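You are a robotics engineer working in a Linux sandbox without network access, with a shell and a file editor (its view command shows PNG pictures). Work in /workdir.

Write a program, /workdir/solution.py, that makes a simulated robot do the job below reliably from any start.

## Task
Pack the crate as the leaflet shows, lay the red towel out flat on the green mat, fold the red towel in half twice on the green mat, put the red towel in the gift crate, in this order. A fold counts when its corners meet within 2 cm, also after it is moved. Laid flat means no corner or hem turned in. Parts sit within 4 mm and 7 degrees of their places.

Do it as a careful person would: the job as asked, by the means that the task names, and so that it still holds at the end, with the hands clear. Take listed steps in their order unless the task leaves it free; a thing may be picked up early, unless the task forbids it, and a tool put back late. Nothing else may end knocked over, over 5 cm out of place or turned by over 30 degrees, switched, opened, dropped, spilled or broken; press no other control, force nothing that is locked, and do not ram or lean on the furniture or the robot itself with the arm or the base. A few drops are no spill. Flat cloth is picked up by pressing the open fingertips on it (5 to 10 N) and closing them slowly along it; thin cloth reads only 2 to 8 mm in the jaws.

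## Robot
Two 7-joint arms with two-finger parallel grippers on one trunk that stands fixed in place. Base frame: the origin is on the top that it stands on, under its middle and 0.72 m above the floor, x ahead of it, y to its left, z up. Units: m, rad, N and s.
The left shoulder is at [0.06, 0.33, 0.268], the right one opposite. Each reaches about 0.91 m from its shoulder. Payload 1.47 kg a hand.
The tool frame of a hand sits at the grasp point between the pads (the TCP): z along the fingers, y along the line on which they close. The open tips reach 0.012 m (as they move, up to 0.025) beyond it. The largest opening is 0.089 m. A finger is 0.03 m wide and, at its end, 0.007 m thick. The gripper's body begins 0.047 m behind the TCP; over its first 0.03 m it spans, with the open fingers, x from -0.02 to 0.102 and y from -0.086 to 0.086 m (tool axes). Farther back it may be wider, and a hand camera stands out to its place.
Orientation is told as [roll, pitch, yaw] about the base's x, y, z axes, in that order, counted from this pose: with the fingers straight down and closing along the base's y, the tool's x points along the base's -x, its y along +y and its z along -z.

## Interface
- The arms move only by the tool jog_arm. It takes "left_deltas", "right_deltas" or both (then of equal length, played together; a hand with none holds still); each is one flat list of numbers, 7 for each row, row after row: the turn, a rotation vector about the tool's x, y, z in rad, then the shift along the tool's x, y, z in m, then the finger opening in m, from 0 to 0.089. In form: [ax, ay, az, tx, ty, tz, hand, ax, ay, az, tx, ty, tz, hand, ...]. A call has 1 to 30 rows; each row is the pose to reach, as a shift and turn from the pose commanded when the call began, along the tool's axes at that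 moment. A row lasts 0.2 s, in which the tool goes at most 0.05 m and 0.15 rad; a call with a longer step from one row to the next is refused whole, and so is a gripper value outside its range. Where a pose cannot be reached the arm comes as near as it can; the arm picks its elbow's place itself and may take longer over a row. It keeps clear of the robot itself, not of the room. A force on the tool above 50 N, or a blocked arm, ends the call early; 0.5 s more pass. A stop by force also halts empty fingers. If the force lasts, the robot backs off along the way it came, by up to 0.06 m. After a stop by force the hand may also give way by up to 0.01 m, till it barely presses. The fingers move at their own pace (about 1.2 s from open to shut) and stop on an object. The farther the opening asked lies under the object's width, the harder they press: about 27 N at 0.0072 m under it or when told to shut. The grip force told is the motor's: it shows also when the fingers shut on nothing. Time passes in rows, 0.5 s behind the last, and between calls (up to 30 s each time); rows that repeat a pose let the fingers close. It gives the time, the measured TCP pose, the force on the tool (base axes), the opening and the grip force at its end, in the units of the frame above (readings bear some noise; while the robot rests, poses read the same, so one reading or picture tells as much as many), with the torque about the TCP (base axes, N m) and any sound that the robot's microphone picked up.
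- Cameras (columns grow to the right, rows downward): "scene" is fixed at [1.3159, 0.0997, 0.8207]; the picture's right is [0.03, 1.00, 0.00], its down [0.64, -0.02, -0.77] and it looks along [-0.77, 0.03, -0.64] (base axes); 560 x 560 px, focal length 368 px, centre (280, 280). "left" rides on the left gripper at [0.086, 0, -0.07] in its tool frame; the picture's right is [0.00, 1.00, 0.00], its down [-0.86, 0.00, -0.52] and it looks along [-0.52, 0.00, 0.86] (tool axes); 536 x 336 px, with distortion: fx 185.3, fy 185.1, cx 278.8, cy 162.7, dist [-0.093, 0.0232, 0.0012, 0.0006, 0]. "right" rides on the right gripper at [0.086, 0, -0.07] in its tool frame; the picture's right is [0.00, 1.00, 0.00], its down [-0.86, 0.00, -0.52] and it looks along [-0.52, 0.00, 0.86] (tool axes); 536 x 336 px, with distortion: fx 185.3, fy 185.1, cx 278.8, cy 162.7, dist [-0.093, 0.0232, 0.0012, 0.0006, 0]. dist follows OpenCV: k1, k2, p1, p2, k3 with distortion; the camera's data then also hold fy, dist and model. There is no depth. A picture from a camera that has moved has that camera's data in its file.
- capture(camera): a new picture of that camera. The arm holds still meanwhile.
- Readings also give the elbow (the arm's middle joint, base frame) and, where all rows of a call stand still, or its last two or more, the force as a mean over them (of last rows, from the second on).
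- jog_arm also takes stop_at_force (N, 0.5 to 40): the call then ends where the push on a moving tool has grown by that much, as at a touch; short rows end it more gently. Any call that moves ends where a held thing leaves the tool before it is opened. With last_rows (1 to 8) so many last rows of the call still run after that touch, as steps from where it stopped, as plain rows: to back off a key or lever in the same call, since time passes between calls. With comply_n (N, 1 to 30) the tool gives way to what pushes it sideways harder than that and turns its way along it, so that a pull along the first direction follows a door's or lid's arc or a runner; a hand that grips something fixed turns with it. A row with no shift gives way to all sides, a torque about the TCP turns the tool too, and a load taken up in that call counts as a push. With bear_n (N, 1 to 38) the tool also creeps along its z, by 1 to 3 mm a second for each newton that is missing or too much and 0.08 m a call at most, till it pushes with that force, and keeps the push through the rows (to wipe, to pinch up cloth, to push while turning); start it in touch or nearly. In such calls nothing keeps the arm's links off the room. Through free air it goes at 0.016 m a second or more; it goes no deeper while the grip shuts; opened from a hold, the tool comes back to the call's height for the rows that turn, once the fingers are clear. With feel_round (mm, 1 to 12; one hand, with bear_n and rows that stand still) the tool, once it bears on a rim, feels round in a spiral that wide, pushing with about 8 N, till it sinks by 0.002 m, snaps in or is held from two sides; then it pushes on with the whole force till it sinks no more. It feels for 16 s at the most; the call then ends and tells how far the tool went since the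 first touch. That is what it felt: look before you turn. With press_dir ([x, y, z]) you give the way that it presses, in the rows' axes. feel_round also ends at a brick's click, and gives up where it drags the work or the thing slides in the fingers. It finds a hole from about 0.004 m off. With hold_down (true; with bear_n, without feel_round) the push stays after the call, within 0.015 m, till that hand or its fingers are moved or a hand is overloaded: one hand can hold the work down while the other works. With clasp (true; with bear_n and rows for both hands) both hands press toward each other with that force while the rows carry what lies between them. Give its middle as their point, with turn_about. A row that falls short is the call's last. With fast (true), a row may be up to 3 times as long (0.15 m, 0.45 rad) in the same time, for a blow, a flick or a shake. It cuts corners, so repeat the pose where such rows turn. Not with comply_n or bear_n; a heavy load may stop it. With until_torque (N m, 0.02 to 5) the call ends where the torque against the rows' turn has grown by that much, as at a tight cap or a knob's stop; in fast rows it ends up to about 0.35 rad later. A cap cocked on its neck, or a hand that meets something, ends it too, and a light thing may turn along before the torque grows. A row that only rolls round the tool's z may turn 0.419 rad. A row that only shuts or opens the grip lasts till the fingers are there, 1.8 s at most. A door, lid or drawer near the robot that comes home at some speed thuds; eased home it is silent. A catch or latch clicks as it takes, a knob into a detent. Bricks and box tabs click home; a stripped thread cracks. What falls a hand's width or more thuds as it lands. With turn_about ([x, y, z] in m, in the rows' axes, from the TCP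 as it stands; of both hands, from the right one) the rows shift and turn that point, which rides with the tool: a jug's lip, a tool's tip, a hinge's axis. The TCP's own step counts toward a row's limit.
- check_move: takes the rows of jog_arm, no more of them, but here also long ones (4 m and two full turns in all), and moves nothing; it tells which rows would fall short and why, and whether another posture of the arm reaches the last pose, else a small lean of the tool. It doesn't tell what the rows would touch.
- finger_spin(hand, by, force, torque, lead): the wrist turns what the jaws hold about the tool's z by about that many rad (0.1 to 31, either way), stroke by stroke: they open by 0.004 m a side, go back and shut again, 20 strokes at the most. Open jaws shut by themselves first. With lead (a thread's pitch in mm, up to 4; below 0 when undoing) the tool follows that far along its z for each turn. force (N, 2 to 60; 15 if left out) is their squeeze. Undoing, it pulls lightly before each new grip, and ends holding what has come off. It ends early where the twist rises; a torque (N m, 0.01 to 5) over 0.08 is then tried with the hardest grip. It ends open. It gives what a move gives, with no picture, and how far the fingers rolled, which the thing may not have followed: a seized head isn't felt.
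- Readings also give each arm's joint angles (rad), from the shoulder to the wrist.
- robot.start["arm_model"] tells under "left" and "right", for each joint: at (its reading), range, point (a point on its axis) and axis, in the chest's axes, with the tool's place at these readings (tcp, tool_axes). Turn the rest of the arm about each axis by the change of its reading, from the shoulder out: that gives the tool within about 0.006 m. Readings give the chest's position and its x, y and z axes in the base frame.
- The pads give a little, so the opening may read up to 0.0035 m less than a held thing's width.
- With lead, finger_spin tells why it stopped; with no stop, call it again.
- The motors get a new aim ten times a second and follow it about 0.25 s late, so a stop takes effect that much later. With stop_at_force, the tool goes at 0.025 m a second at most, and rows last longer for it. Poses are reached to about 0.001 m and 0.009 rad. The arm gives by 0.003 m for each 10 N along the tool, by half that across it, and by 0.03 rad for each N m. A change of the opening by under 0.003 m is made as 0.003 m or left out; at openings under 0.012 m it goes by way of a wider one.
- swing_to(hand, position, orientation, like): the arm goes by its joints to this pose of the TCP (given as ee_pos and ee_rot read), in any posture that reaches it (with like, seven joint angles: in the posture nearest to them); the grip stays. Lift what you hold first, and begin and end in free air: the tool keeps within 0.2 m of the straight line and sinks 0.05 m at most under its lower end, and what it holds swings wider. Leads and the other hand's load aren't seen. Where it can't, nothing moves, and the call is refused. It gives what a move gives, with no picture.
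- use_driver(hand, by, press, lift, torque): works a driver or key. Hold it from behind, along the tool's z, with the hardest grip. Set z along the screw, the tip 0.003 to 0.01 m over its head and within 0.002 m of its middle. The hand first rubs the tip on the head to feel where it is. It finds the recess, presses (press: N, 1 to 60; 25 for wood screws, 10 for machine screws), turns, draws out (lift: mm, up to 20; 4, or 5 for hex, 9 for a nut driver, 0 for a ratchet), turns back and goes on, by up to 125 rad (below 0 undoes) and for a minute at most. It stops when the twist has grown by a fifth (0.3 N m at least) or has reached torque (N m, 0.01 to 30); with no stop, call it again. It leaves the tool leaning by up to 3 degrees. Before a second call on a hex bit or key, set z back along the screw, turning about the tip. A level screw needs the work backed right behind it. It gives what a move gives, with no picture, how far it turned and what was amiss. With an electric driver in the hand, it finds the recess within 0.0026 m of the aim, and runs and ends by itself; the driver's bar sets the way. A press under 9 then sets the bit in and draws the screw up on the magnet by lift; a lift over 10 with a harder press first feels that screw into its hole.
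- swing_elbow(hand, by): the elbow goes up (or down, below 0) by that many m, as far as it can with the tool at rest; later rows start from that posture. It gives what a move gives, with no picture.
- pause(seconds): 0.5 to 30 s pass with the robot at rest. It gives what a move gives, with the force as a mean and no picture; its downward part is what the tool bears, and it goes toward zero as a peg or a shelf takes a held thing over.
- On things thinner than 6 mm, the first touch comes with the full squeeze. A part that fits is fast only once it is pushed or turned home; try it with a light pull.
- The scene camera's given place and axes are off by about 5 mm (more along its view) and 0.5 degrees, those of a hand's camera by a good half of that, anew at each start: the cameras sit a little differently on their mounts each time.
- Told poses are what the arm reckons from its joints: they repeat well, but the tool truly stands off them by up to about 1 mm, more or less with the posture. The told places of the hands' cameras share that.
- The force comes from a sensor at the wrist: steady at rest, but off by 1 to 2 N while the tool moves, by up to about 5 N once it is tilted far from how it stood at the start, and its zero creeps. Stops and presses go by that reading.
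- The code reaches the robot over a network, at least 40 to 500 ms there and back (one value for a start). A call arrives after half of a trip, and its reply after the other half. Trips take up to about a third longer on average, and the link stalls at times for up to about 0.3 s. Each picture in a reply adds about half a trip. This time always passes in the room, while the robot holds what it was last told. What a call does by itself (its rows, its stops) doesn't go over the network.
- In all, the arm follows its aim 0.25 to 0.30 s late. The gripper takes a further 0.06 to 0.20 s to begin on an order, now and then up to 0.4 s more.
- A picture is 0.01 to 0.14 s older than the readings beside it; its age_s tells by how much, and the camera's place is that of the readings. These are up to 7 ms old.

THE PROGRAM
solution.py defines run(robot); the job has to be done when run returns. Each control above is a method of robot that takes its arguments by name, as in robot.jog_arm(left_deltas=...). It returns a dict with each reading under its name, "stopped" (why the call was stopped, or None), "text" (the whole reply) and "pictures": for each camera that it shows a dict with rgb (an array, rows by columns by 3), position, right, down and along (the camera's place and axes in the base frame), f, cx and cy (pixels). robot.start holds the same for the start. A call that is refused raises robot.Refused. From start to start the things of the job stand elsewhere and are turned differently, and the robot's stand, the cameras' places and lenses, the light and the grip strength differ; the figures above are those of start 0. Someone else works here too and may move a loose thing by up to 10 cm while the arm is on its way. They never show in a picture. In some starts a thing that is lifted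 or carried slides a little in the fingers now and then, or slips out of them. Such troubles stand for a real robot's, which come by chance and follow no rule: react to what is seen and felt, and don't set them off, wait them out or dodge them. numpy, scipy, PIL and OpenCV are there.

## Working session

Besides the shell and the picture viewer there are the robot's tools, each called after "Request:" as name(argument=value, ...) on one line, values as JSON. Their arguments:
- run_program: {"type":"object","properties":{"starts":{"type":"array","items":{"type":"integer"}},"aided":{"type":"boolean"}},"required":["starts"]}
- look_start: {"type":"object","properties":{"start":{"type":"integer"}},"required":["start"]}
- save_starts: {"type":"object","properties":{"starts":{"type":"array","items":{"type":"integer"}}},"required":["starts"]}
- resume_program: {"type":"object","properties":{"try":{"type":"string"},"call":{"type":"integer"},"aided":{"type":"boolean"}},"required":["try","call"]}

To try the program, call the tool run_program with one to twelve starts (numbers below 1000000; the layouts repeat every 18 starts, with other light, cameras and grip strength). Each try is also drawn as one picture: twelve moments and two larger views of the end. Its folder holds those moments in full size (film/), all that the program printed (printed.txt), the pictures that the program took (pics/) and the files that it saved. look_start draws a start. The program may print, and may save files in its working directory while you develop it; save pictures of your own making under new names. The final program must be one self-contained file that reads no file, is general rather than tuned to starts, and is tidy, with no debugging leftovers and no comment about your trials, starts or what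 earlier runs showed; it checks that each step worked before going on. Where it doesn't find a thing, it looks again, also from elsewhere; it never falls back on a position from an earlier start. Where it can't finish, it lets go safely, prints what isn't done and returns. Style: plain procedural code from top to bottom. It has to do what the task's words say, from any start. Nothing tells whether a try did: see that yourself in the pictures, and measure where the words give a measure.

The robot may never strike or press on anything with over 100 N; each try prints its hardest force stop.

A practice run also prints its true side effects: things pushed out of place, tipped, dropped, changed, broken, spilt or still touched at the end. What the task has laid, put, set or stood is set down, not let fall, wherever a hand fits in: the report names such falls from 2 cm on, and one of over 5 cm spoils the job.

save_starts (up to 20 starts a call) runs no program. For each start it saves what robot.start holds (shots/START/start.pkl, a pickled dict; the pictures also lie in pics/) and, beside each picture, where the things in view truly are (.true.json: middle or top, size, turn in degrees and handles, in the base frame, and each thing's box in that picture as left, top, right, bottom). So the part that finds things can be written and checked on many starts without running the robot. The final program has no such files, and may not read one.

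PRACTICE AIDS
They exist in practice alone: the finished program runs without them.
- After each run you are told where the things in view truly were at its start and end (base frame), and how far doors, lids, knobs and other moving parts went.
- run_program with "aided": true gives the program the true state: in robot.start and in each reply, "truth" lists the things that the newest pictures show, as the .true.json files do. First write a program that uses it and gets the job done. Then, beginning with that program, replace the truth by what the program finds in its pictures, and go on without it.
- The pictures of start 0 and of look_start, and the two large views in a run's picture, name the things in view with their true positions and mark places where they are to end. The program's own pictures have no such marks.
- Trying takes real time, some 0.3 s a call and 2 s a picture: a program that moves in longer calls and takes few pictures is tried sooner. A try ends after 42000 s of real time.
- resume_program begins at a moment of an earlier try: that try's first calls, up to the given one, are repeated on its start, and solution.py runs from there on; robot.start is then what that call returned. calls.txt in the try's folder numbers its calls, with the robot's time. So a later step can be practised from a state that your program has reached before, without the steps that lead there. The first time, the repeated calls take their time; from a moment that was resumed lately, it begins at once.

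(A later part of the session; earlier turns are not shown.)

Request:
run_program(starts=[1047,1048,1049,1050,1052,1053,1054,1056,1057,1059,1060,1105], aided=true)

```text
start 1047: the program ran to its end; ended at 643 s after 329 calls; force stops 0; side effects: none; picture: runs/149_start1047/film.png
truly, at the start (base frame, m): long divider middle [0.544, 0.056, 0.031], turned -135.0 degrees; short divider middle [0.47, 0.067, 0.031], turned -135.0 degrees; short divider middle [0.428, 0.11, 0.031], turned -135.0 degrees; greeting board middle [0.527, 0.166, 0.049], turned 135.0 degrees; tea tin middle [0.704, 0.18, 0.035], turned 71.0 degrees; candle tin middle [0.596, 0.281, 0.031], turned -21.0 degrees; cocoa tin middle [0.632, 0.0, 0.033], turned 160.0 degrees; red towel middle [0.345, 0.393, 0.025], its own corners [[0.369, 0.409, 0.005], [0.255, 0.412, 0.004], [0.386, 0.334, 0.051], [0.486, 0.324, 0.004]], 22% lying open; green mat top [0.29, 0.368, 0.003], turned 135.0 degrees; gift crate top [0.064, 0.686, 0.005], turned 135.0 degrees; gift crate leaflet middle [0.363, -0.118, 0.133], turned 138.0 degrees
truly, at the end (base frame, m): long divider middle [0.544, 0.056, 0.031], turned -135.0 degrees; short divider middle [0.47, 0.067, 0.031], turned -135.0 degrees; short divider middle [0.428, 0.11, 0.031], turned -135.0 degrees; greeting board middle [0.527, 0.166, 0.049], turned 135.0 degrees; tea tin middle [0.704, 0.18, 0.035], turned 71.0 degrees; candle tin middle [0.596, 0.281, 0.031], turned -21.0 degrees; cocoa tin middle [0.632, 0.0, 0.033], turned 160.0 degrees; red towel middle [0.062, 0.695, 0.009], its own corners [[0.177, 0.676, 0.015], [0.174, 0.677, 0.007], [0.174, 0.679, 0.006], [0.175, 0.677, 0.018]], 26% lying open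; green mat top [0.29, 0.368, 0.003], turned 135.0 degrees; gift crate top [0.062, 0.688, 0.005], turned 135.0 degrees; gift crate middle [0.031, 0.656, 0.021], turned 135.0 degrees; gift crate leaflet middle [0.363, -0.118, 0.133], turned 138.0 degrees

start 1048: the program ran to its end; ended at 485 s after 253 calls; force stops 0; side effects: none; picture: runs/149_start1048/film.png
truly, at the start (base frame, m): long divider middle [0.544, 0.057, 0.031], turned -135.0 degrees; short divider middle [0.47, 0.067, 0.031], turned -135.0 degrees; short divider middle [0.428, 0.11, 0.031], turned -135.0 degrees; greeting board middle [0.527, 0.166, 0.049], turned 135.0 degrees; tea tin middle [0.633, 0.214, 0.035], turned 68.0 degrees; candle tin middle [0.66, 0.045, 0.031], turned -8.0 degrees; cocoa tin middle [0.594, 0.297, 0.033], turned 142.0 degrees; red towel middle [0.341, 0.31, 0.024], its own corners [[0.371, 0.285, 0.006], [0.25, 0.334, 0.004], [0.396, 0.257, 0.041], [0.481, 0.241, 0.004]], 23% lying open; green mat top [0.29, 0.368, 0.003], turned 135.0 degrees; gift crate top [0.064, 0.686, 0.005], turned 135.0 degrees; gift crate leaflet middle [0.378, -0.112, 0.133], turned 135.0 degrees
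truly, at the end (base frame, m): long divider middle [0.544, 0.057, 0.031], turned -135.0 degrees; short divider middle [0.47, 0.067, 0.031], turned -135.0 degrees; short divider middle [0.428, 0.11, 0.031], turned -135.0 degrees; greeting board middle [0.527, 0.166, 0.049], turned 135.0 degrees; tea tin middle [0.633, 0.214, 0.035], turned 68.0 degrees; candle tin middle [0.66, 0.045, 0.031], turned -8.0 degrees; cocoa tin middle [0.594, 0.297, 0.033], turned 142.0 degrees; red towel middle [0.06, 0.694, 0.009], its own corners [[0.173, 0.671, 0.016], [0.171, 0.673, 0.006], [0.171, 0.671, 0.01], [0.17, 0.669, 0.011]], 26% lying open; green mat top [0.29, 0.368, 0.003], turned 135.0 degrees; gift crate top [0.062, 0.688, 0.005], turned 135.0 degrees; gift crate middle [0.03, 0.656, 0.021], turned 135.0 degrees; gift crate leaflet middle [0.378, -0.112, 0.133], turned 135.0 degrees

start 1049: the program ran to its end; ended at 814 s after 370 calls; force stops 0; side effects: gc towel is still touched; picture: runs/149_start1049/film.png
truly, at the start (base frame, m): long divider middle [0.544, 0.056, 0.031], turned -135.0 degrees; short divider middle [0.47, 0.067, 0.031], turned -135.0 degrees; short divider middle [0.428, 0.11, 0.031], turned -135.0 degrees; greeting board middle [0.527, 0.166, 0.049], turned 135.0 degrees; tea tin middle [0.586, -0.022, 0.035], turned -142.0 degrees; candle tin middle [0.58, 0.261, 0.031], turned -117.0 degrees; cocoa tin middle [0.718, 0.091, 0.033], turned 60.0 degrees; red towel middle [0.299, 0.305, 0.024], its own corners [[0.327, 0.315, 0.004], [0.226, 0.309, 0.004], [0.358, 0.266, 0.037], [0.448, 0.267, 0.004]], 23% lying open; green mat top [0.29, 0.368, 0.003], turned 135.0 degrees; gift crate top [0.064, 0.686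, 0.005], turned 135.0 degrees; gift crate leaflet middle [0.391, -0.132, 0.133], turned 136.0 degrees
truly, at the end (base frame, m): long divider middle [0.544, 0.056, 0.031], turned -135.0 degrees; short divider middle [0.47, 0.067, 0.031], turned -135.0 degrees; short divider middle [0.428, 0.11, 0.031], turned -135.0 degrees; greeting board middle [0.533, 0.161, 0.049], turned 135.0 degrees; tea tin middle [0.586, -0.022, 0.035], turned -142.0 degrees; candle tin middle [0.58, 0.261, 0.031], turned -117.0 degrees; cocoa tin middle [0.718, 0.091, 0.033], turned 60.0 degrees; red towel middle [0.313, 0.339, 0.008], its own corners [[0.306, 0.536, 0.005], [0.508, 0.23, 0.001], [0.323, 0.119, 0.004], [0.115, 0.448, 0.005]], 80% lying open; green mat top [0.29, 0.368, 0.003], turned 135.0 degrees; gift crate top [0.064, 0.686, 0.005], turned 135.0 degrees; gift crate middle [0.032, 0.654, 0.021], turned 135.0 degrees; gift crate leaflet middle [0.391, -0.132, 0.133], turned 136.0 degrees
Once more: the towel could not be carried on
Once more: the right hand did not get hold of the towel
CRASH TimeoutError('practice time is up')

start 1050: the program ran to its end; ended at 567 s after 266 calls; force stops 0; side effects: none; picture: runs/149_start1050/film.png
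truly, at the start (base frame, m): long divider middle [0.544, 0.056, 0.031], turned -135.0 degrees; short divider middle [0.47, 0.067, 0.031], turned -135.0 degrees; short divider middle [0.428, 0.11, 0.031], turned -135.0 degrees; greeting board middle [0.527, 0.166, 0.049], turned 135.0 degrees; tea tin middle [0.659, 0.205, 0.035], turned 63.0 degrees; candle tin middle [0.732, 0.087, 0.031], turned -92.0 degrees; cocoa tin middle [0.581, 0.294, 0.033], turned 139.0 degrees; red towel middle [0.275, 0.424, 0.024], its own corners [[0.296, 0.447, 0.008], [0.186, 0.438, 0.004], [0.331, 0.379, 0.041], [0.411, 0.383, 0.004]], 23% lying open; green mat top [0.29, 0.368, 0.003], turned 135.0 degrees; gift crate top [0.064, 0.686, 0.005], turned 135.0 degrees
truly, at the end (base frame, m): long divider middle [0.544, 0.056, 0.031], turned -135.0 degrees; short divider middle [0.47, 0.067, 0.031], turned -135.0 degrees; short divider middle [0.428, 0.11, 0.031], turned -135.0 degrees; greeting board middle [0.527, 0.166, 0.049], turned 135.0 degrees; tea tin middle [0.659, 0.205, 0.035], turned 63.0 degrees; candle tin middle [0.732, 0.087, 0.031], turned -92.0 degrees; cocoa tin middle [0.581, 0.294, 0.033], turned 139.0 degrees; red towel middle [0.061, 0.693, 0.009], its own corners [[0.177, 0.672, 0.012], [0.172, 0.677, 0.008], [0.172, 0.677, 0.006], [0.175, 0.674, 0.016]], 27% lying open; green mat top [0.29, 0.368, 0.003], turned 135.0 degrees; gift crate top [0.063, 0.688, 0.005], turned 135.0 degrees; gift crate middle [0.031, 0.656, 0.021], turned 135.0 degrees; gift crate leaflet middle [0.354, -0.123, 0.133], turned 142.0 degrees

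start 1052: the program ran to its end; ended at 647 s after 297 calls; force stops 0; side effects: gc towel is still touched; picture: runs/149_start1052/film.png
truly, at the start (base frame, m): long divider middle [0.544, 0.056, 0.031], turned -135.0 degrees; short divider middle [0.47, 0.067, 0.031], turned -135.0 degrees; short divider middle [0.428, 0.11, 0.031], turned -135.0 degrees; greeting board middle [0.527, 0.166, 0.049], turned 135.0 degrees; tea tin middle [0.624, 0.257, 0.035], turned -10.0 degrees; candle tin middle [0.757, 0.058, 0.031], turned -79.0 degrees; cocoa tin middle [0.55, -0.033, 0.033], turned 14.0 degrees; red towel middle [0.258, 0.347, 0.027], its own corners [[0.285, 0.37, 0.005], [0.183, 0.369, 0.004], [0.299, 0.282, 0.043], [0.373, 0.28, 0.004]], 21% lying open; green mat top [0.29, 0.368, 0.003], turned 135.0 degrees; gift crate top [0.064, 0.686, 0.005], turned 135.0 degrees; gift crate leaflet middle [0.374, -0.138, 0.133], turned 139.0 degrees
truly, at the end (base frame, m): long divider middle [0.544, 0.056, 0.031], turned -135.0 degrees; short divider middle [0.47, 0.067, 0.031], turned -135.0 degrees; short divider middle [0.428, 0.11, 0.031], turned -135.0 degrees; greeting board middle [0.527, 0.166, 0.049], turned 135.0 degrees; tea tin middle [0.624, 0.257, 0.035], turned -10.0 degrees; candle tin middle [0.757, 0.058, 0.031], turned -79.0 degrees; cocoa tin middle [0.55, -0.033, 0.033], turned 14.0 degrees; red towel middle [0.423, 0.249, 0.772], its own corners [[0.524, 0.23, 0.669], [0.421, 0.248, 0.875], [0.412, 0.211, 0.705], [0.437, 0.207, 0.696]], 13% lying open; green mat top [0.29, 0.368, 0.003], turned 135.0 degrees; gift crate top [0.064, 0.686, 0.005], turned 135.0 degrees; gift crate leaflet middle [0.374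, -0.138, 0.133], turned 139.0 degrees
CRASH TimeoutError('practice time is up')

start 1053: the program ran to its end; ended at 566 s after 277 calls; force stops 0; side effects: none; picture: runs/149_start1053/film.png
truly, at the start (base frame, m): long divider middle [0.544, 0.056, 0.031], turned -135.0 degrees; short divider middle [0.47, 0.067, 0.031], turned -135.0 degrees; short divider middle [0.428, 0.11, 0.031], turned -135.0 degrees; greeting board middle [0.527, 0.166, 0.049], turned 135.0 degrees; tea tin middle [0.614, 0.022, 0.035], turned -127.0 degrees; candle tin middle [0.75, 0.1, 0.031], turned 111.0 degrees; cocoa tin middle [0.626, 0.264, 0.033], turned -144.0 degrees; red towel middle [0.357, 0.331, 0.022], its own corners [[0.366, 0.36, 0.01], [0.264, 0.35, 0.004], [0.426, 0.299, 0.045], [0.482, 0.302, 0.004]], 24% lying open; green mat top [0.29, 0.368, 0.003], turned 135.0 degrees; gift crate top [0.064, 0.686, 0.005], turned 135.0 degrees; gift crate leaflet middle [0.344, -0.117, 0.133], turned 139.0 degrees
truly, at the end (base frame, m): long divider middle [0.544, 0.056, 0.031], turned -135.0 degrees; short divider middle [0.47, 0.067, 0.031], turned -135.0 degrees; short divider middle [0.428, 0.11, 0.031], turned -135.0 degrees; greeting board middle [0.527, 0.166, 0.049], turned 135.0 degrees; tea tin middle [0.614, 0.022, 0.035], turned -127.0 degrees; candle tin middle [0.75, 0.1, 0.031], turned 111.0 degrees; cocoa tin middle [0.626, 0.264, 0.033], turned -144.0 degrees; red towel middle [0.058, 0.69, 0.009], its own corners [[0.17, 0.662, 0.017], [0.17, 0.666, 0.006], [0.167, 0.663, 0.008], [0.168, 0.664, 0.011]], 26% lying open; green mat top [0.29, 0.368, 0.003], turned 135.0 degrees; gift crate top [0.063, 0.688, 0.005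], turned 135.0 degrees; gift crate middle [0.031, 0.656, 0.021], turned 135.0 degrees; gift crate leaflet middle [0.345, -0.116, 0.133], turned 139.0 degrees

start 1054: the program ran to its end; ended at 634 s after 326 calls; force stops 0; side effects: gc towel is still touched; picture: runs/149_start1054/film.png
truly, at the start (base frame, m): long divider middle [0.544, 0.057, 0.031], turned -135.0 degrees; short divider middle [0.47, 0.067, 0.031], turned -135.0 degrees; short divider middle [0.428, 0.11, 0.031], turned -135.0 degrees; greeting board middle [0.527, 0.166, 0.049], turned 135.0 degrees; tea tin middle [0.698, 0.023, 0.035], turned -17.0 degrees; candle tin middle [0.696, 0.172, 0.031], turned -133.0 degrees; cocoa tin middle [0.628, 0.218, 0.033], turned 141.0 degrees; red towel middle [0.251, 0.411, 0.026], its own corners [[0.287, 0.428, 0.011], [0.181, 0.509, 0.004], [0.306, 0.351, 0.048], [0.359, 0.316, 0.004]], 22% lying open; green mat top [0.29, 0.368, 0.003], turned 135.0 degrees; gift crate top [0.064, 0.686, 0.005], turned 135.0 degrees; gift crate leaflet middle [0.331, -0.102, 0.133], turned 136.0 degrees
truly, at the end (base frame, m): long divider middle [0.544, 0.057, 0.031], turned -135.0 degrees; short divider middle [0.47, 0.067, 0.031], turned -135.0 degrees; short divider middle [0.428, 0.11, 0.031], turned -135.0 degrees; greeting board middle [0.527, 0.166, 0.049], turned 135.0 degrees; tea tin middle [0.698, 0.023, 0.035], turned -17.0 degrees; candle tin middle [0.696, 0.172, 0.031], turned -133.0 degrees; cocoa tin middle [0.628, 0.218, 0.033], turned 141.0 degrees; red towel middle [0.301, 0.268, 0.011], its own corners [[0.266, 0.113, 0.004], [0.209, 0.47, 0.004], [0.393, 0.434, 0.029], [0.35, 0.077, 0.002]],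 60% lying open; green mat top [0.29, 0.368, 0.003], turned 135.0 degrees; gift crate top [0.064, 0.686, 0.005], turned 135.0 degrees; gift crate leaflet middle [0.332, -0.108, 0.133], turned 136.0 degrees; blue t-shirt middle [0.059, -0.149, 0.035], its own corners (two of the hem, then the upper outer ends) [[0.03, -0.185, 0.003], [0.064, -0.161, 0.001], [0.142, -0.167, 0.001], [-0.028, -0.091, 0.001]], the middle of its top edge [0.086, -0.101, 0.007], 21% lying open; gift crate middle [0.032, 0.654, 0.021], turned 135.0 degrees
Once more: the towel could not be carried on
CRASH TimeoutError('practice time is up')

start 1056: the program ran to its end; ended at 469 s after 251 calls; force stops 0; side effects: none; picture: runs/149_start1056/film.png
truly, at the start (base frame, m): long divider middle [0.544, 0.056, 0.031], turned -135.0 degrees; short divider middle [0.47, 0.067, 0.031], turned -135.0 degrees; short divider middle [0.428, 0.11, 0.031], turned -135.0 degrees; greeting board middle [0.527, 0.166, 0.049], turned 135.0 degrees; tea tin middle [0.547, -0.038, 0.035], turned 168.0 degrees; candle tin middle [0.695, 0.024, 0.031], turned 128.0 degrees; cocoa tin middle [0.612, 0.247, 0.033], turned -96.0 degrees; red towel middle [0.29, 0.318, 0.024], its own corners [[0.321, 0.336, 0.004], [0.21, 0.337, 0.004], [0.337, 0.259, 0.027], [0.419, 0.232, 0.004]], 23% lying open; green mat top [0.29, 0.368, 0.003], turned 135.0 degrees; gift crate top [0.064, 0.686, 0.005], turned 135.0 degrees; gift crate leaflet middle [0.379, -0.135, 0.133], turned 139.0 degrees; gift crate middle [0.032, 0.654, 0.021], turned 135.0 degrees
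truly, at the end (base frame, m): long divider middle [0.544, 0.056, 0.031], turned -135.0 degrees; short divider middle [0.47, 0.067, 0.031], turned -135.0 degrees; short divider middle [0.428, 0.11, 0.031], turned -135.0 degrees; greeting board middle [0.527, 0.166, 0.049], turned 135.0 degrees; tea tin middle [0.547, -0.038, 0.035], turned 168.0 degrees; candle tin middle [0.695, 0.024, 0.031], turned 128.0 degrees; cocoa tin middle [0.612, 0.247, 0.033], turned -96.0 degrees; red towel middle [0.062, 0.696, 0.009], its own corners [[0.178, 0.677, 0.015], [0.171, 0.682, 0.008], [0.173, 0.682, 0.006], [0.176, 0.677, 0.018]], 26% lying open; green mat top [0.29, 0.368, 0.003], turned 135.0 degrees; gift crate top [0.062, 0.688, 0.005], turned 135.0 degrees; gift crate middle [0.031, 0.656, 0.021], turned 135.0 degrees; gift crate leaflet middle [0.379, -0.135, 0.133], turned 139.0 degrees

start 1057: the program ran to its end; ended at 711 s after 370 calls; force stops 0; side effects: gc towel is still touched; picture: runs/149_start1057/film.png
truly, at the start (base frame, m): long divider middle [0.544, 0.056, 0.031], turned -135.0 degrees; short divider middle [0.47, 0.067, 0.031], turned -135.0 degrees; short divider middle [0.428, 0.11, 0.031], turned -135.0 degrees; greeting board middle [0.527, 0.166, 0.049], turned 135.0 degrees; tea tin middle [0.661, 0.059, 0.035], turned -73.0 degrees; candle tin middle [0.694, 0.203, 0.031], turned -126.0 degrees; cocoa tin middle [0.61, 0.27, 0.033], turned -108.0 degrees; red towel middle [0.269, 0.386, 0.025], its own corners [[0.279, 0.375, 0.004], [0.181, 0.463, 0.009], [0.311, 0.311, 0.047], [0.346, 0.314, 0.004]], 20% lying open; green mat top [0.29, 0.368, 0.003], turned 135.0 degrees; gift crate top [0.064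, 0.686, 0.005], turned 135.0 degrees; gift crate leaflet middle [0.409, -0.148, 0.133], turned 136.0 degrees
truly, at the end (base frame, m): long divider middle [0.544, 0.056, 0.031], turned -135.0 degrees; short divider middle [0.47, 0.067, 0.031], turned -135.0 degrees; short divider middle [0.428, 0.11, 0.031], turned -135.0 degrees; greeting board middle [0.527, 0.166, 0.049], turned 135.0 degrees; tea tin middle [0.661, 0.059, 0.035], turned -73.0 degrees; candle tin middle [0.694, 0.203, 0.031], turned -126.0 degrees; cocoa tin middle [0.61, 0.27, 0.033], turned -108.0 degrees; red towel middle [0.308, 0.335, 0.01], its own corners [[0.448, 0.25, 0.006], [0.309, 0.564, 0.009], [0.452, 0.384, 0.007], [0.222, 0.109, 0.012]], 56% lying open; green mat top [0.29, 0.368, 0.003], turned 135.0 degrees; gift crate top [0.064, 0.686, 0.005], turned 135.0 degrees; blue t-shirt middle [0.058, -0.149, 0.035], its own corners (two of the hem, then the upper outer ends) [[0.03, -0.185, 0.003], [0.064, -0.161, 0.001], [0.142, -0.167, 0.001], [-0.028, -0.091, 0.001]], the middle of its top edge [0.086, -0.101, 0.007], 21% lying open; gift crate leaflet middle [0.409, -0.148, 0.133], turned 136.0 degrees; gift crate middle [0.032, 0.654, 0.021], turned 135.0 degrees
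Once more: the towel hangs in a bunch
CRASH TimeoutError('practice time is up')

start 1059: the program ran to its end; ended at 692 s after 335 calls; force stops 0; side effects: gc towel is still touched; picture: runs/149_start1059/film.png
truly, at the start (base frame, m): long divider middle [0.544, 0.056, 0.031], turned -135.0 degrees; short divider middle [0.47, 0.067, 0.031], turned -135.0 degrees; short divider middle [0.428, 0.11, 0.031], turned -135.0 degrees; greeting board middle [0.527, 0.166, 0.049], turned 135.0 degrees; tea tin middle [0.567, 0.003, 0.035], turned 98.0 degrees; candle tin middle [0.682, 0.178, 0.031], turned -45.0 degrees; cocoa tin middle [0.608, 0.266, 0.033], turned 116.0 degrees; red towel middle [0.324, 0.374, 0.022], its own corners [[0.344, 0.394, 0.006], [0.254, 0.425, 0.004], [0.362, 0.321, 0.033], [0.409, 0.277, 0.004]], 27% lying open; green mat top [0.29, 0.368, 0.003], turned 135.0 degrees; gift crate top [0.064, 0.686, 0.005], turned 135.0 degrees; gift crate leaflet middle [0.378, -0.154, 0.133], turned 140.0 degrees
truly, at the end (base frame, m): long divider middle [0.544, 0.056, 0.031], turned -135.0 degrees; short divider middle [0.47, 0.067, 0.031], turned -135.0 degrees; short divider middle [0.428, 0.11, 0.031], turned -135.0 degrees; greeting board middle [0.527, 0.166, 0.049], turned 135.0 degrees; tea tin middle [0.567, 0.003, 0.035], turned 98.0 degrees; candle tin middle [0.682, 0.178, 0.031], turned -45.0 degrees; cocoa tin middle [0.608, 0.266, 0.033], turned 116.0 degrees; red towel middle [0.254, 0.325, 0.014], its own corners [[0.301, 0.434, 0.033], [0.228, 0.119, 0.022], [0.423, 0.278, 0.004], [0.207, 0.359, 0.055]], 45% lying open; green mat top [0.29, 0.368, 0.003], turned 135.0 degrees; gift crate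 top [0.064, 0.686, 0.005], turned 135.0 degrees; gift crate leaflet middle [0.378, -0.154, 0.133], turned 140.0 degrees; blue t-shirt middle [0.058, -0.149, 0.035], its own corners (two of the hem, then the upper outer ends) [[0.03, -0.185, 0.003], [0.064, -0.161, 0.001], [0.142, -0.167, 0.001], [-0.028, -0.091, 0.001]], the middle of its top edge [0.086, -0.101, 0.007], 21% lying open; gift crate middle [0.032, 0.654, 0.021], turned 135.0 degrees
CRASH TimeoutError('practice time is up')

start 1060: the program ran to its end; ended at 445 s after 249 calls; force stops 0; side effects: none; picture: runs/149_start1060/film.png
truly, at the start (base frame, m): long divider middle [0.544, 0.057, 0.031], turned -135.0 degrees; short divider middle [0.47, 0.067, 0.031], turned -135.0 degrees; short divider middle [0.428, 0.11, 0.031], turned -135.0 degrees; greeting board middle [0.527, 0.166, 0.049], turned 135.0 degrees; tea tin middle [0.686, 0.038, 0.035], turned 82.0 degrees; candle tin middle [0.783, 0.156, 0.031], turned 81.0 degrees; cocoa tin middle [0.554, -0.029, 0.033], turned -95.0 degrees; red towel middle [0.318, 0.314, 0.026], its own corners [[0.338, 0.298, 0.004], [0.244, 0.392, 0.004], [0.335, 0.247, 0.035], [0.406, 0.223, 0.004]], 22% lying open; green mat top [0.29, 0.368, 0.003], turned 135.0 degrees; gift crate top [0.064, 0.686, 0.005], turned 135.0 degrees; gift crate leaflet middle [0.41, -0.147, 0.133], turned 136.0 degrees
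truly, at the end (base frame, m): long divider middle [0.544, 0.057, 0.031], turned -135.0 degrees; short divider middle [0.47, 0.067, 0.031], turned -135.0 degrees; short divider middle [0.428, 0.11, 0.031], turned -135.0 degrees; greeting board middle [0.527, 0.166, 0.049], turned 135.0 degrees; tea tin middle [0.686, 0.038, 0.035], turned 82.0 degrees; candle tin middle [0.783, 0.156, 0.031], turned 81.0 degrees; cocoa tin middle [0.554, -0.029, 0.033], turned -95.0 degrees; red towel middle [0.062, 0.695, 0.009], its own corners [[0.176, 0.674, 0.011], [0.175, 0.679, 0.008], [0.174, 0.68, 0.006], [0.17, 0.673, 0.021]], 26% lying open; green mat top [0.29, 0.368, 0.003], turned 135.0 degrees; gift crate top [0.062, 0.688, 0.005], turned 135.0 degrees; gift crate leaflet middle [0.41, -0.147, 0.133], turned 136.0 degrees; gift crate middle [0.03, 0.656, 0.021], turned 135.0 degrees

start 1105: the program ran to its end; ended at 414 s after 219 calls; force stops 0; side effects: none; picture: runs/149_start1105/film.png
truly, at the start (base frame, m): long divider middle [0.65, -0.345, 0.031], turned 180.0 degrees; short divider middle [0.58, -0.285, 0.031], turned 180.0 degrees; short divider middle [0.58, -0.225, 0.031], turned 180.0 degrees; greeting board middle [0.69, -0.255, 0.049], turned 90.0 degrees; tea tin middle [0.806, -0.333, 0.035], turned 111.0 degrees; candle tin middle [0.635, -0.418, 0.031], turned 14.0 degrees; cocoa tin middle [0.758, -0.226, 0.033], turned 87.0 degrees; red towel middle [0.648, 0.08, 0.027], its own corners [[0.683, 0.072, 0.004], [0.615, 0.154, 0.004], [0.63, 0.007, 0.049], [0.678, -0.069, 0.004]], 21% lying open; green mat top [0.665, 0.055, 0.003], turned 90.0 degrees; gift crate top [0.73, 0.44, 0.005], turned 90.0 degrees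; gift crate leaflet middle [0.432, -0.325, 0.136], turned 89.0 degrees; square stamp middle [0.26, 0.47, 0.016], turned -78.0 degrees
truly, at the end (base frame, m): long divider middle [0.65, -0.345, 0.031], turned 180.0 degrees; short divider middle [0.58, -0.285, 0.031], turned 180.0 degrees; short divider middle [0.58, -0.225, 0.031], turned 180.0 degrees; greeting board middle [0.69, -0.255, 0.049], turned 90.0 degrees; tea tin middle [0.806, -0.333, 0.035], turned 111.0 degrees; candle tin middle [0.635, -0.418, 0.031], turned 14.0 degrees; cocoa tin middle [0.758, -0.226, 0.033], turned 87.0 degrees; red towel middle [0.75, 0.454, 0.009], its own corners [[0.822, 0.363, 0.009], [0.825, 0.369, 0.008], [0.825, 0.37, 0.006], [0.825, 0.369, 0.02]], 26% lying open; green mat top [0.665, 0.055, 0.003], turned 90.0 degrees; gift crate top [0.731, 0.443, 0.005], turned 90.0 degrees; gift crate leaflet middle [0.429, -0.327, 0.136], turned 90.0 degrees; round stamp middle [0.26, 0.63, 0.016], turned -90.0 degrees; folded blue t-shirt middle [0.083, 0.553, 0.031], turned -89.0 degrees; oblong stamp middle [0.26, 0.55, 0.016], turned -20.0 degrees; folded blue t-shirt middle [0.094, 0.546, 0.01], turned -91.0 degrees; square stamp middle [0.26, 0.47, 0.016], turned -78.0 degrees
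```

```bash
cd /workdir; python dev/t20.py 149 2>&1 | cut -c1-260 | head -150
```

```text
149:1047 D 338.. 386.. 395..! s s FLAT
149:1048 D 342.U 392..! FLAT
149:1049 D [T:the towel could not be] 348.U D 364.O 387..! s s s s 392.U! [T:the right hand did not] 393.U!
149:1050 D 373.U 388..! FLAT
149:1052 D 347hU 377.U 381.U
149:1053 D 362h. 390O. 389..! FLAT
149:1054 D 372h. D 362hO [T:the towel could not be] D 380U.
149:1056 D 366h. 396..! FLAT
149:1057 D [T:the towel hangs in a b] D 369.U 389..! s s s D
149:1059 D 374.U 377.O 345.U 375.O D
149:1060 D 355hO 391..! FLAT
149:1105 D 365O. 398..! s FLAT
```

```bash
cd /workdir; wc -l src/*.py; grep -n "^def \|^[A-Z_]* = " src/e_towel.py src/f_fold.py src/g_run.py
```

```text
   303 src/a_motion.py
   218 src/b_vision.py
   256 src/c_things.py
   671 src/d_pack.py
   606 src/e_towel.py
   174 src/f_fold.py
    50 src/g_run.py
  2278 total
src/e_towel.py:3:TOWEL = np.array([0.395, 0.275])
src/e_towel.py:4:PITCH = 0.028           # of the flowers in a row; the rows run along the long hems
src/e_towel.py:5:MAP_CELL = 0.002
src/e_towel.py:8:def disc(radius):
src/e_towel.py:12:def largest_part(mask):
src/e_towel.py:17:def cloth_on(picture, points):
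src/e_towel.py:30:def towel_map(aside=0.0):
src/e_towel.py:44:def right_angles(cells, cloth):
src/e_towel.py:59:def flowers_on(cells, cloth, picture):
src/e_towel.py:71:def row_share(flowers, start, end, across):
src/e_towel.py:81:def height_at(place, pictures):
src/e_towel.py:92:def frame_of(cells, cloth):
src/e_towel.py:105:PRESS = 6.5
src/e_towel.py:106:RIDGE = 0.013           # how far the fingers close while they press
src/e_towel.py:107:TIP_DEPTH = 0.018       # of a pinch across a corner, from its tip
src/e_towel.py:108:NO_LEAN = np.zeros(3)
src/e_towel.py:111:def reaching(hand, place, facing, lean=NO_LEAN, level=False):
src/e_towel.py:127:def can_pinch(hand, place):
src/e_towel.py:133:def clear_away(hand):
src/e_towel.py:141:def make_room(hand, place):
src/e_towel.py:148:def approach(hand, place, axes, width):
src/e_towel.py:156:def shut_on_cloth(hand):
src/e_towel.py:164:def touch_mat(hand, tips):
src/e_towel.py:169:def gather(hand, middle, facing, span, above=0.045, toward=NO_LEAN):
src/e_towel.py:194:def holds_cloth(hand):
src/e_towel.py:198:def pinch(hand, middle, facing, span, **options):
src/e_towel.py:208:def carry(goals, step=0.03):
src/e_towel.py:218:def facing_of(hand):
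src/e_towel.py:222:def overhang(axes):
src/e_towel.py:227:def held_at(hand):
src/e_towel.py:231:def hold_out(right, direction, length, step=0.03, facings=None):
src/e_towel.py:244:def tighten(step=0.01):
src/e_towel.py:258:def let_go(hands=HANDS, width=0.04):
src/e_towel.py:264:def back_off(hand):
src/e_towel.py:272:def put_down():
src/e_towel.py:292:def drag_out(hand):
src/e_towel.py:307:ROUNDS = 40
src/e_towel.py:308:CORNERS = np.array([[1, -1], [-1, -1], [1, 1], [-1, 1]])    # near left, near right, far left, far right
src/e_towel.py:309:FLAT_GAP = 0.0105    # what a flat corner may seem to lack; those that were held keep a slight curl
src/e_towel.py:310:HANGING_END = 0.44   # the height at which the right hand takes the end of the hanging towel
src/e_towel.py:313:def base_in_way():
src/e_towel.py:318:def hanging_place(z):
src/e_towel.py:322:def pointing(hand):
src/e_towel.py:327:def level_hand(hand, lean=1.4):
src/e_towel.py:331:def hanging_tips(picture, top):
src/e_towel.py:345:def matched_point(pictures, seen):
src/e_towel.py:359:def lowest_corner():
src/e_towel.py:380:def take_lowest():
src/e_towel.py:401:def pinch_corner(hand, tip, inward):
src/e_towel.py:407:def take_free_corner(cells, cloth, picture):
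src/e_towel.py:426:def lay_down(right, direction, length, drop, last=0.0):
src/e_towel.py:442:def lay_by_diagonal(view):
src/e_towel.py:459:def arms_clear(right, left):
src/e_towel.py:464:def open_hem(cells, cloth, picture):
src/e_towel.py:487:def flat_hem(right, left):
src/e_towel.py:493:def lay_by_hem(right, left, across):
src/e_towel.py:523:def fingertips_on(hand, spot, facing):
src/e_towel.py:530:def smooth_corners(cells, cloth, gaps):
src/e_towel.py:552:def corner_gaps(cells, cloth):
src/e_towel.py:565:def spread_out(cells, cloth, short):
src/e_towel.py:574:def lay_out():
src/f_fold.py:3:def fold_once(cells, cloth, picture):
src/f_fold.py:25:def fold_again():
src/f_fold.py:46:def check_fold(cells, cloth, most):
src/f_fold.py:56:def open_corner(cells, cloth, picture):
src/f_fold.py:63:def top_slide(before, after):
src/f_fold.py:76:def draw_top(spot, facing, shift):
src/f_fold.py:85:def clamp_fold():
src/f_fold.py:111:def crate_view():
src/f_fold.py:115:def bay_map():
src/f_fold.py:124:def in_bay(cells, reach):
src/f_fold.py:130:def stow():
src/f_fold.py:143:def square_up(flowers):
src/f_fold.py:162:def take_back():
src/g_run.py:3:ATTEMPTS = 6
src/g_run.py:6:def put_towel_away():
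src/g_run.py:25:def withdraw():
src/g_run.py:38:def run(robot):
```

```bash
cd /workdir; sed -n 1,306p src/e_towel.py
```

```text
# ---------------------------------------------------------------- seeing the towel

TOWEL = np.array([0.395, 0.275])
PITCH = 0.028           # of the flowers in a row; the rows run along the long hems
MAP_CELL = 0.002


def disc(radius):
    return cv2.getStructuringElement(cv2.MORPH_ELLIPSE, (2 * radius + 1,) * 2)


def largest_part(mask):
    parts, count = ndimage.label(mask)
    return parts == 1 + np.argmax(np.bincount(parts.ravel(), minlength=2)[1:])


def cloth_on(picture, points):
    """Which points of a grid with 2 mm between them the towel covers, its white flowers included."""
    hue, saturation, value = np.moveaxis(picture["hsv"], -1, 0)
    red = coloured(picture, "red") & picture["free"]
    pale = (saturation < 0.45) & (value > 0.55) & ~coloured(picture, "green") & picture["free"]
    red, pale = np.moveaxis(sample(np.dstack([red, pale]), project(picture, points)) > 0.5, -1, 0)
    red = cv2.morphologyEx(red.astype(np.uint8), cv2.MORPH_OPEN, disc(1))
    parts, count = ndimage.label(cv2.morphologyEx(pale.astype(np.uint8), cv2.MORPH_OPEN, disc(2)))
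    flowers = (np.bincount(parts.ravel()) < 200)[parts]
    cloth = cv2.morphologyEx(red | flowers, cv2.MORPH_CLOSE, disc(5))
    return ndimage.binary_fill_holes(largest_part(cloth & cv2.dilate(red, disc(7))))


def towel_map(aside=0.0):
    """A grid on the table, the towel's part of it and the picture, taken by the left hand from above."""
    centre = on_mat(0, 0.035)
    eye = at_height(centre, 0.36) + way(aside, 0)
    make_room("left", eye)
    travel("left", *drawn_in("left", *viewpoint(eye, heading(way(0, -1)), 0.2)), 0.2, OPEN)
    cells, picture = grid(centre, 0.4, MAP_CELL) + (MAT_TOP + 0.002) * UP, look("left")
    cloth = cloth_on(picture, cells)
    if cloth.sum() * MAP_CELL ** 2 < 0.005:
        raise Trouble("the towel is not in sight")
    note("map", corners())
    return cells, cloth, picture


def right_angles(cells, cloth):
    """The points where the outline is like a flat corner, each with the way into the cloth and its misfit."""
    offsets = grid((0, 0), 0.032, MAP_CELL)
    apart = np.linalg.norm(offsets, axis=-1)
    ways, misfits = [along(angle) for angle in np.radians(np.arange(0, 360, 6))], []
    for inward in ways:
        wedge = expit((offsets @ inward - np.abs(offsets @ np.cross(UP, inward))) / 0.0007)
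        weights = (apart < 0.033) / (apart + 0.012)
        wrong = cv2.filter2D(cloth.astype(np.float32), -1, weights * (1 - 2 * wedge)) + (weights * wedge).sum()
        misfits.append(wrong / (weights * wedge).sum())
    least, which = np.min(misfits, 0), np.argmin(misfits, 0)
    tips = (least < 0.35) & (least == ndimage.minimum_filter(least, 21))
    return [(tip, ways[number], misfit) for tip, number, misfit in zip(cells[tips], which[tips], least[tips])]


def flowers_on(cells, cloth, picture):
    rgb = sample(picture["rgb"], project(picture, cells))
    pale = rgb[..., 1] / (rgb[..., 0] + 10)
    low, high = np.percentile(pale[cloth], [25, 97])
    pale = np.clip((pale - low) / (high - low), 0, 1) * cloth
    blobs = ndimage.gaussian_filter(pale, 2.0) - ndimage.gaussian_filter(pale, 4.0)
    tops = (blobs == ndimage.maximum_filter(blobs, footprint=disc(5))) & (blobs > 0.12)
    weights = np.maximum(blobs, 0)[..., None] ** 2
    sums = cv2.filter2D(np.dstack([cells * weights, weights]), -1, disc(3) * 1.0)[tops]
    return sums[:, :3] / sums[:, 3:]


def row_share(flowers, start, end, across):
    """The share of a line beside which a row of flowers lies open to view, as along an uncovered long hem."""
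    spots = (flowers - start) @ np.c_[unit(end - start), across]
    spots = spots[(spots[:, 1] > -0.02) & (spots[:, 1] < 0.055)]
    gaps = spots[None] - spots[:, None]
    linked = (np.abs(np.linalg.norm(gaps, axis=-1) - PITCH) < 0.0025) & (gaps[..., 0] > 0.86 * PITCH)
    beyond = np.arange(0.02, norm(end - start) - 0.02, 0.005)[:, None] - spots[linked.any(1), 0]
    return ((beyond > 0) & (beyond < PITCH)).any(1).mean()


def height_at(place, pictures):
    """The height at which both pictures show the same pattern, for what the first shows at a place."""
    eye = camera(pictures[0])[0]
    heights = np.arange(0, 0.08, 0.003)
    patch = (grid(place, 0.018, MAP_CELL) + place[2] * UP).reshape(-1, 3)
    patches = eye + (1 - heights / eye[2])[:, None, None] * (patch - eye)
    reds = [sample(cv2.GaussianBlur(coloured(picture, "red") * 1.0, (0, 0), 1.0), project(picture, patches))
            for picture in pictures]
    return heights[np.argmin(((reds[0] - reds[1]) ** 2).sum(1))]


def frame_of(cells, cloth):
    """The middle of the least rectangle round the towel, its axes (the first along the mat) and its sides."""
    near = state["mat"][2]
    middle, sides, angle = cv2.minAreaRect(cells[cloth][:, :2].astype(np.float32))
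    yaw = near + wrap(np.radians(angle) - near, np.pi / 2)
    axes = np.array([along(yaw), along(yaw - np.pi / 2)])
    spread = cells[cloth] @ axes.T
    low, high = np.percentile(spread, [1.5, 98.5], axis=0)
    return at_height((low + high) / 2 @ axes, MAT_TOP), axes, (high - low) / 0.97


# ---------------------------------------------------------------- taking hold of it

PRESS = 6.5
RIDGE = 0.013           # how far the fingers close while they press
TIP_DEPTH = 0.018       # of a pinch across a corner, from its tip
NO_LEAN = np.zeros(3)


def reaching(hand, place, facing, lean=NO_LEAN, level=False):
    """Fingers down with the camera on the side of facing, tipped by lean and as the reach asks.

    With level, the reach does not lift one fingertip above the other. A stretched right arm would sink
    onto the leaflet, so it is stretched only where such a lean does not help.
    """
    out = along(bearing_of(hand, place))
    most = 0.66 if not level else 0.675 if hand == "right" and abs(facing @ out) > 0.3 else 0.71
    for more in sorted(np.arange(-1.3, 1.31, 0.05), key=lambda more: abs(more - 0.01)):
        axes = tool_axes(heading(-facing), lean + more * (facing if level else out))
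        body = min((place + axes @ [x, y, -0.047])[2] for x, y in ((0, 0.086), (0, -0.086), (0.102, 0)))
        if 0.205 < wrist_reach(hand, place, axes) < most and body > 0.015:
            return axes
    raise Trouble(f"the {hand} hand cannot reach the towel")


def can_pinch(hand, place):
    """Whether a place is in reach, and clear of the crate, the leaflet and the table's edge."""
    (u, v), most = mat_place(place), 0.72 if base_in_way() else 0.75
    return 0.17 < distance_of(hand, place) < most and -0.25 < u < 0.205 and -0.19 < v < 0.185


def clear_away(hand):
    back_off(hand)
    if hand == "right" and aim(hand)[0][2] < SAFE_HEIGHT - 0.01:
        stand_by(hand)
    else:
        park(hand)


def make_room(hand, place):
    """Sends the other hand away if it is idle and near a place that this one is to go to."""
    other = OTHER[hand]
    if not holds_cloth(other) and norm((aim(other)[0] - place)[:2]) < 0.27:
        clear_away(other)


def approach(hand, place, axes, width):
    """Goes to a pose low over the mat; from far off, by way of the place past the leaflet."""
    make_room(hand, place)
    if hand == "right" and norm((aim(hand)[0] - on_mat(0, 0))[:2]) > 0.45:
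        stand_by(hand)
    travel(hand, place, axes, 0.12, width)


def shut_on_cloth(hand):
    """Fingers that meet a thick fold stop too soon; a second bite holds it firmly."""
    set_fingers(hand, 0.0)
    if grip_force(hand) < 18:
        set_fingers(hand, opening(hand) + 0.005)
        set_fingers(hand, 0.0)


def touch_mat(hand, tips):
    """Lowers fingertips that reach that far beyond the grasp point till they touch the cloth."""
    return descend(hand, tips + 0.015, 3.0) or descend(hand, tips - 0.008, 3.0, step=0.0015)


def gather(hand, middle, facing, span, above=0.045, toward=NO_LEAN):
    """Presses the open fingertips on the cloth to both sides of middle, and closes them along it.

    With toward, the finger on that side stays where it is.
    """
    axes = reaching(hand, at_height(middle, 0.03), facing, level=True)

    def row(width, z):
        return at_height(middle, z) + (span - width) / 2 * toward - tip_length(width) * axes[:, 2], axes, width

    approach(hand, *row(span, above))
    touch_mat(hand, tip_length(span))
    widths = [span, span, *np.linspace(span, RIDGE, max(int(span / 0.006), 6)), RIDGE]
    for _ in range(2):
        z = (aim(hand)[0] + tip_length(opening(hand)) * axes[:, 2])[2]
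        play({hand: [row(width, z) for width in widths]}, bear_n=PRESS, press_dir=list(-axes[2]))
        widths = [width for width in widths if width < opening(hand) - 0.004]
        if "left the tool" not in (state["now"]["stopped"] or "") or not widths:
            break
    rise(hand, aim(hand)[0][2] + 0.0065)     # the table's drag would hold the fingers back
    shut_on_cloth(hand)
    rise(hand, aim(hand)[0][2] + 0.01)
    note("gathered", hand, mm(middle), opening(hand), grip_force(hand))


def holds_cloth(hand):
    return state["asked"][hand] == 0 and opening(hand) > 0.0004


def pinch(hand, middle, facing, span, **options):
    if not can_pinch(hand, middle):
        raise Trouble(f"the {hand} hand cannot reach the towel")
    for more in (0.0, 0.008):
        gather(hand, middle + more * unit(on_mat(0, 0) - middle), facing, min(span + more, OPEN), **options)
        if opening(hand) > 0.0014:
            return
    raise Trouble(f"the {hand} hand did not get hold of the towel")


def carry(goals, step=0.03):
    """Moves hands that hold the towel together, in straight lines, to their (place, axes)."""
    count = max(len(line(aim(hand), goal, step)) for hand, goal in goals.items())
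    stopped = play({hand: line(aim(hand), goal, count=count) for hand, goal in goals.items()})
    if stopped or not all(map(holds_cloth, goals)):
        raise Trouble("the towel could not be carried on")
    for hand in goals:
        raise_elbow(hand)


def facing_of(hand):
    return -along(yaw_and_lean(aim(hand)[1])[0])


def overhang(axes):
    """How far the lean of a hand takes the cloth in its fingertips off the place under the grasp point."""
    return 0.02 * (axes[:, 2] + UP)


def held_at(hand):
    return aim(hand)[0] + overhang(aim(hand)[1])


def hold_out(right, direction, length, step=0.03, facings=None):
    """Carries the towel till the right hand holds it at right and the left one that far from there.

    The hands turn with the line between them, unless they are told which way to face.
    """
    twist = turn((heading(direction) - heading(held_at("left") - held_at("right"))) * UP)
    facings, goals = facings or [twist @ facing_of(hand) for hand in HANDS], {}
    for hand, place, facing in zip(HANDS, (right + length * unit(direction), right), facings):
        axes = reaching(hand, place, facing)
        goals[hand] = place - overhang(axes), axes
    carry(goals, step)


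def tighten(step=0.01):
    """Draws the hands apart till the towel pulls at them; gives the length of cloth between them."""
    direction = unit(held_at("left") - held_at("right"))
    slack = (force("right") - force("left")) @ direction / 2
    while norm(held_at("left") - held_at("right")) < norm(TOWEL):
        move("left", aim("left")[0] + step * direction)
        if not all(map(holds_cloth, HANDS)):
            break
        if (force("right") - force("left")) @ direction / 2 > slack + 0.9:
            note("taut", round(norm(held_at("left") - held_at("right")), 3), corners())
            return norm(held_at("left") - held_at("right"))
    raise Trouble("the towel does not hang from both hands")


def let_go(hands=HANDS, width=0.04):
    play({hand: [(*aim(hand), width)] for hand in hands})
    play({hand: line(aim(hand), (aim(hand)[0] - 0.07 * aim(hand)[1][:, 2], aim(hand)[1]), count=3)
          for hand in hands})


def back_off(hand):
    """Takes a hand that leans toward its own base outward, to where it can stand upright."""
    place, axes = aim(hand)
    out = at_height(place - SHOULDER[hand], 0)
    if norm(out) < 0.26:
        move(hand, at_height(SHOULDER[hand] + 0.26 * unit(out), max(place[2], 0.12)))


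def put_down():
    """Lays whatever the hands still hold of the towel on the mat, and takes the right arm out of the way."""
    lifted = [hand for hand in HANDS if holds_cloth(hand) and aim(hand)[0][2] > 0.09]
    if len(lifted) == 2:
        for z in (0.35, 0.06):
            play({hand: line(aim(hand), (place, reaching(hand, place, facing_of(hand))), count=25)
                  for hand, place in zip(HANDS, (on_mat(0.07, 0.07, z), on_mat(-0.14, -0.11, z)))})
    for hand in HANDS[::-1]:
        if lifted != [hand] and state["asked"][hand] < 0.03:
            let_go([hand])
    if lifted != ["right"]:
        clear_away("right")
    if lifted != ["left"]:
        back_off("left")
    if len(lifted) == 1:
        drag_out(lifted[0])
    if lifted == ["right"]:
        clear_away("right")


def drag_out(hand):
    """Trails the towel down along the mat with one hand, so that its lowest corner comes to lie free."""
    start, end = (0.12 * JOINT_SENSE[hand], -0.08), (-0.16 * JOINT_SENSE[hand], -0.07)
    if base_in_way():
        start, end = ((-0.14, 0.04), (0.15, 0.07)) if hand == "left" else ((-0.05, 0.1), (-0.1, -0.15))
    facing = way(0, 1) if hand == "left" else way(1, 0)
    park(OTHER[hand])
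    move(hand, *raised(hand, *aim(hand), 0.48))
    for place in (on_mat(*start, 0.48), on_mat(*start, 0.33), on_mat(*end, 0.05)):
        travel(hand, place, reaching(hand, place, facing), 0.0)
    let_go([hand], 0.06)


# ---------------------------------------------------------------- laying it flat
```

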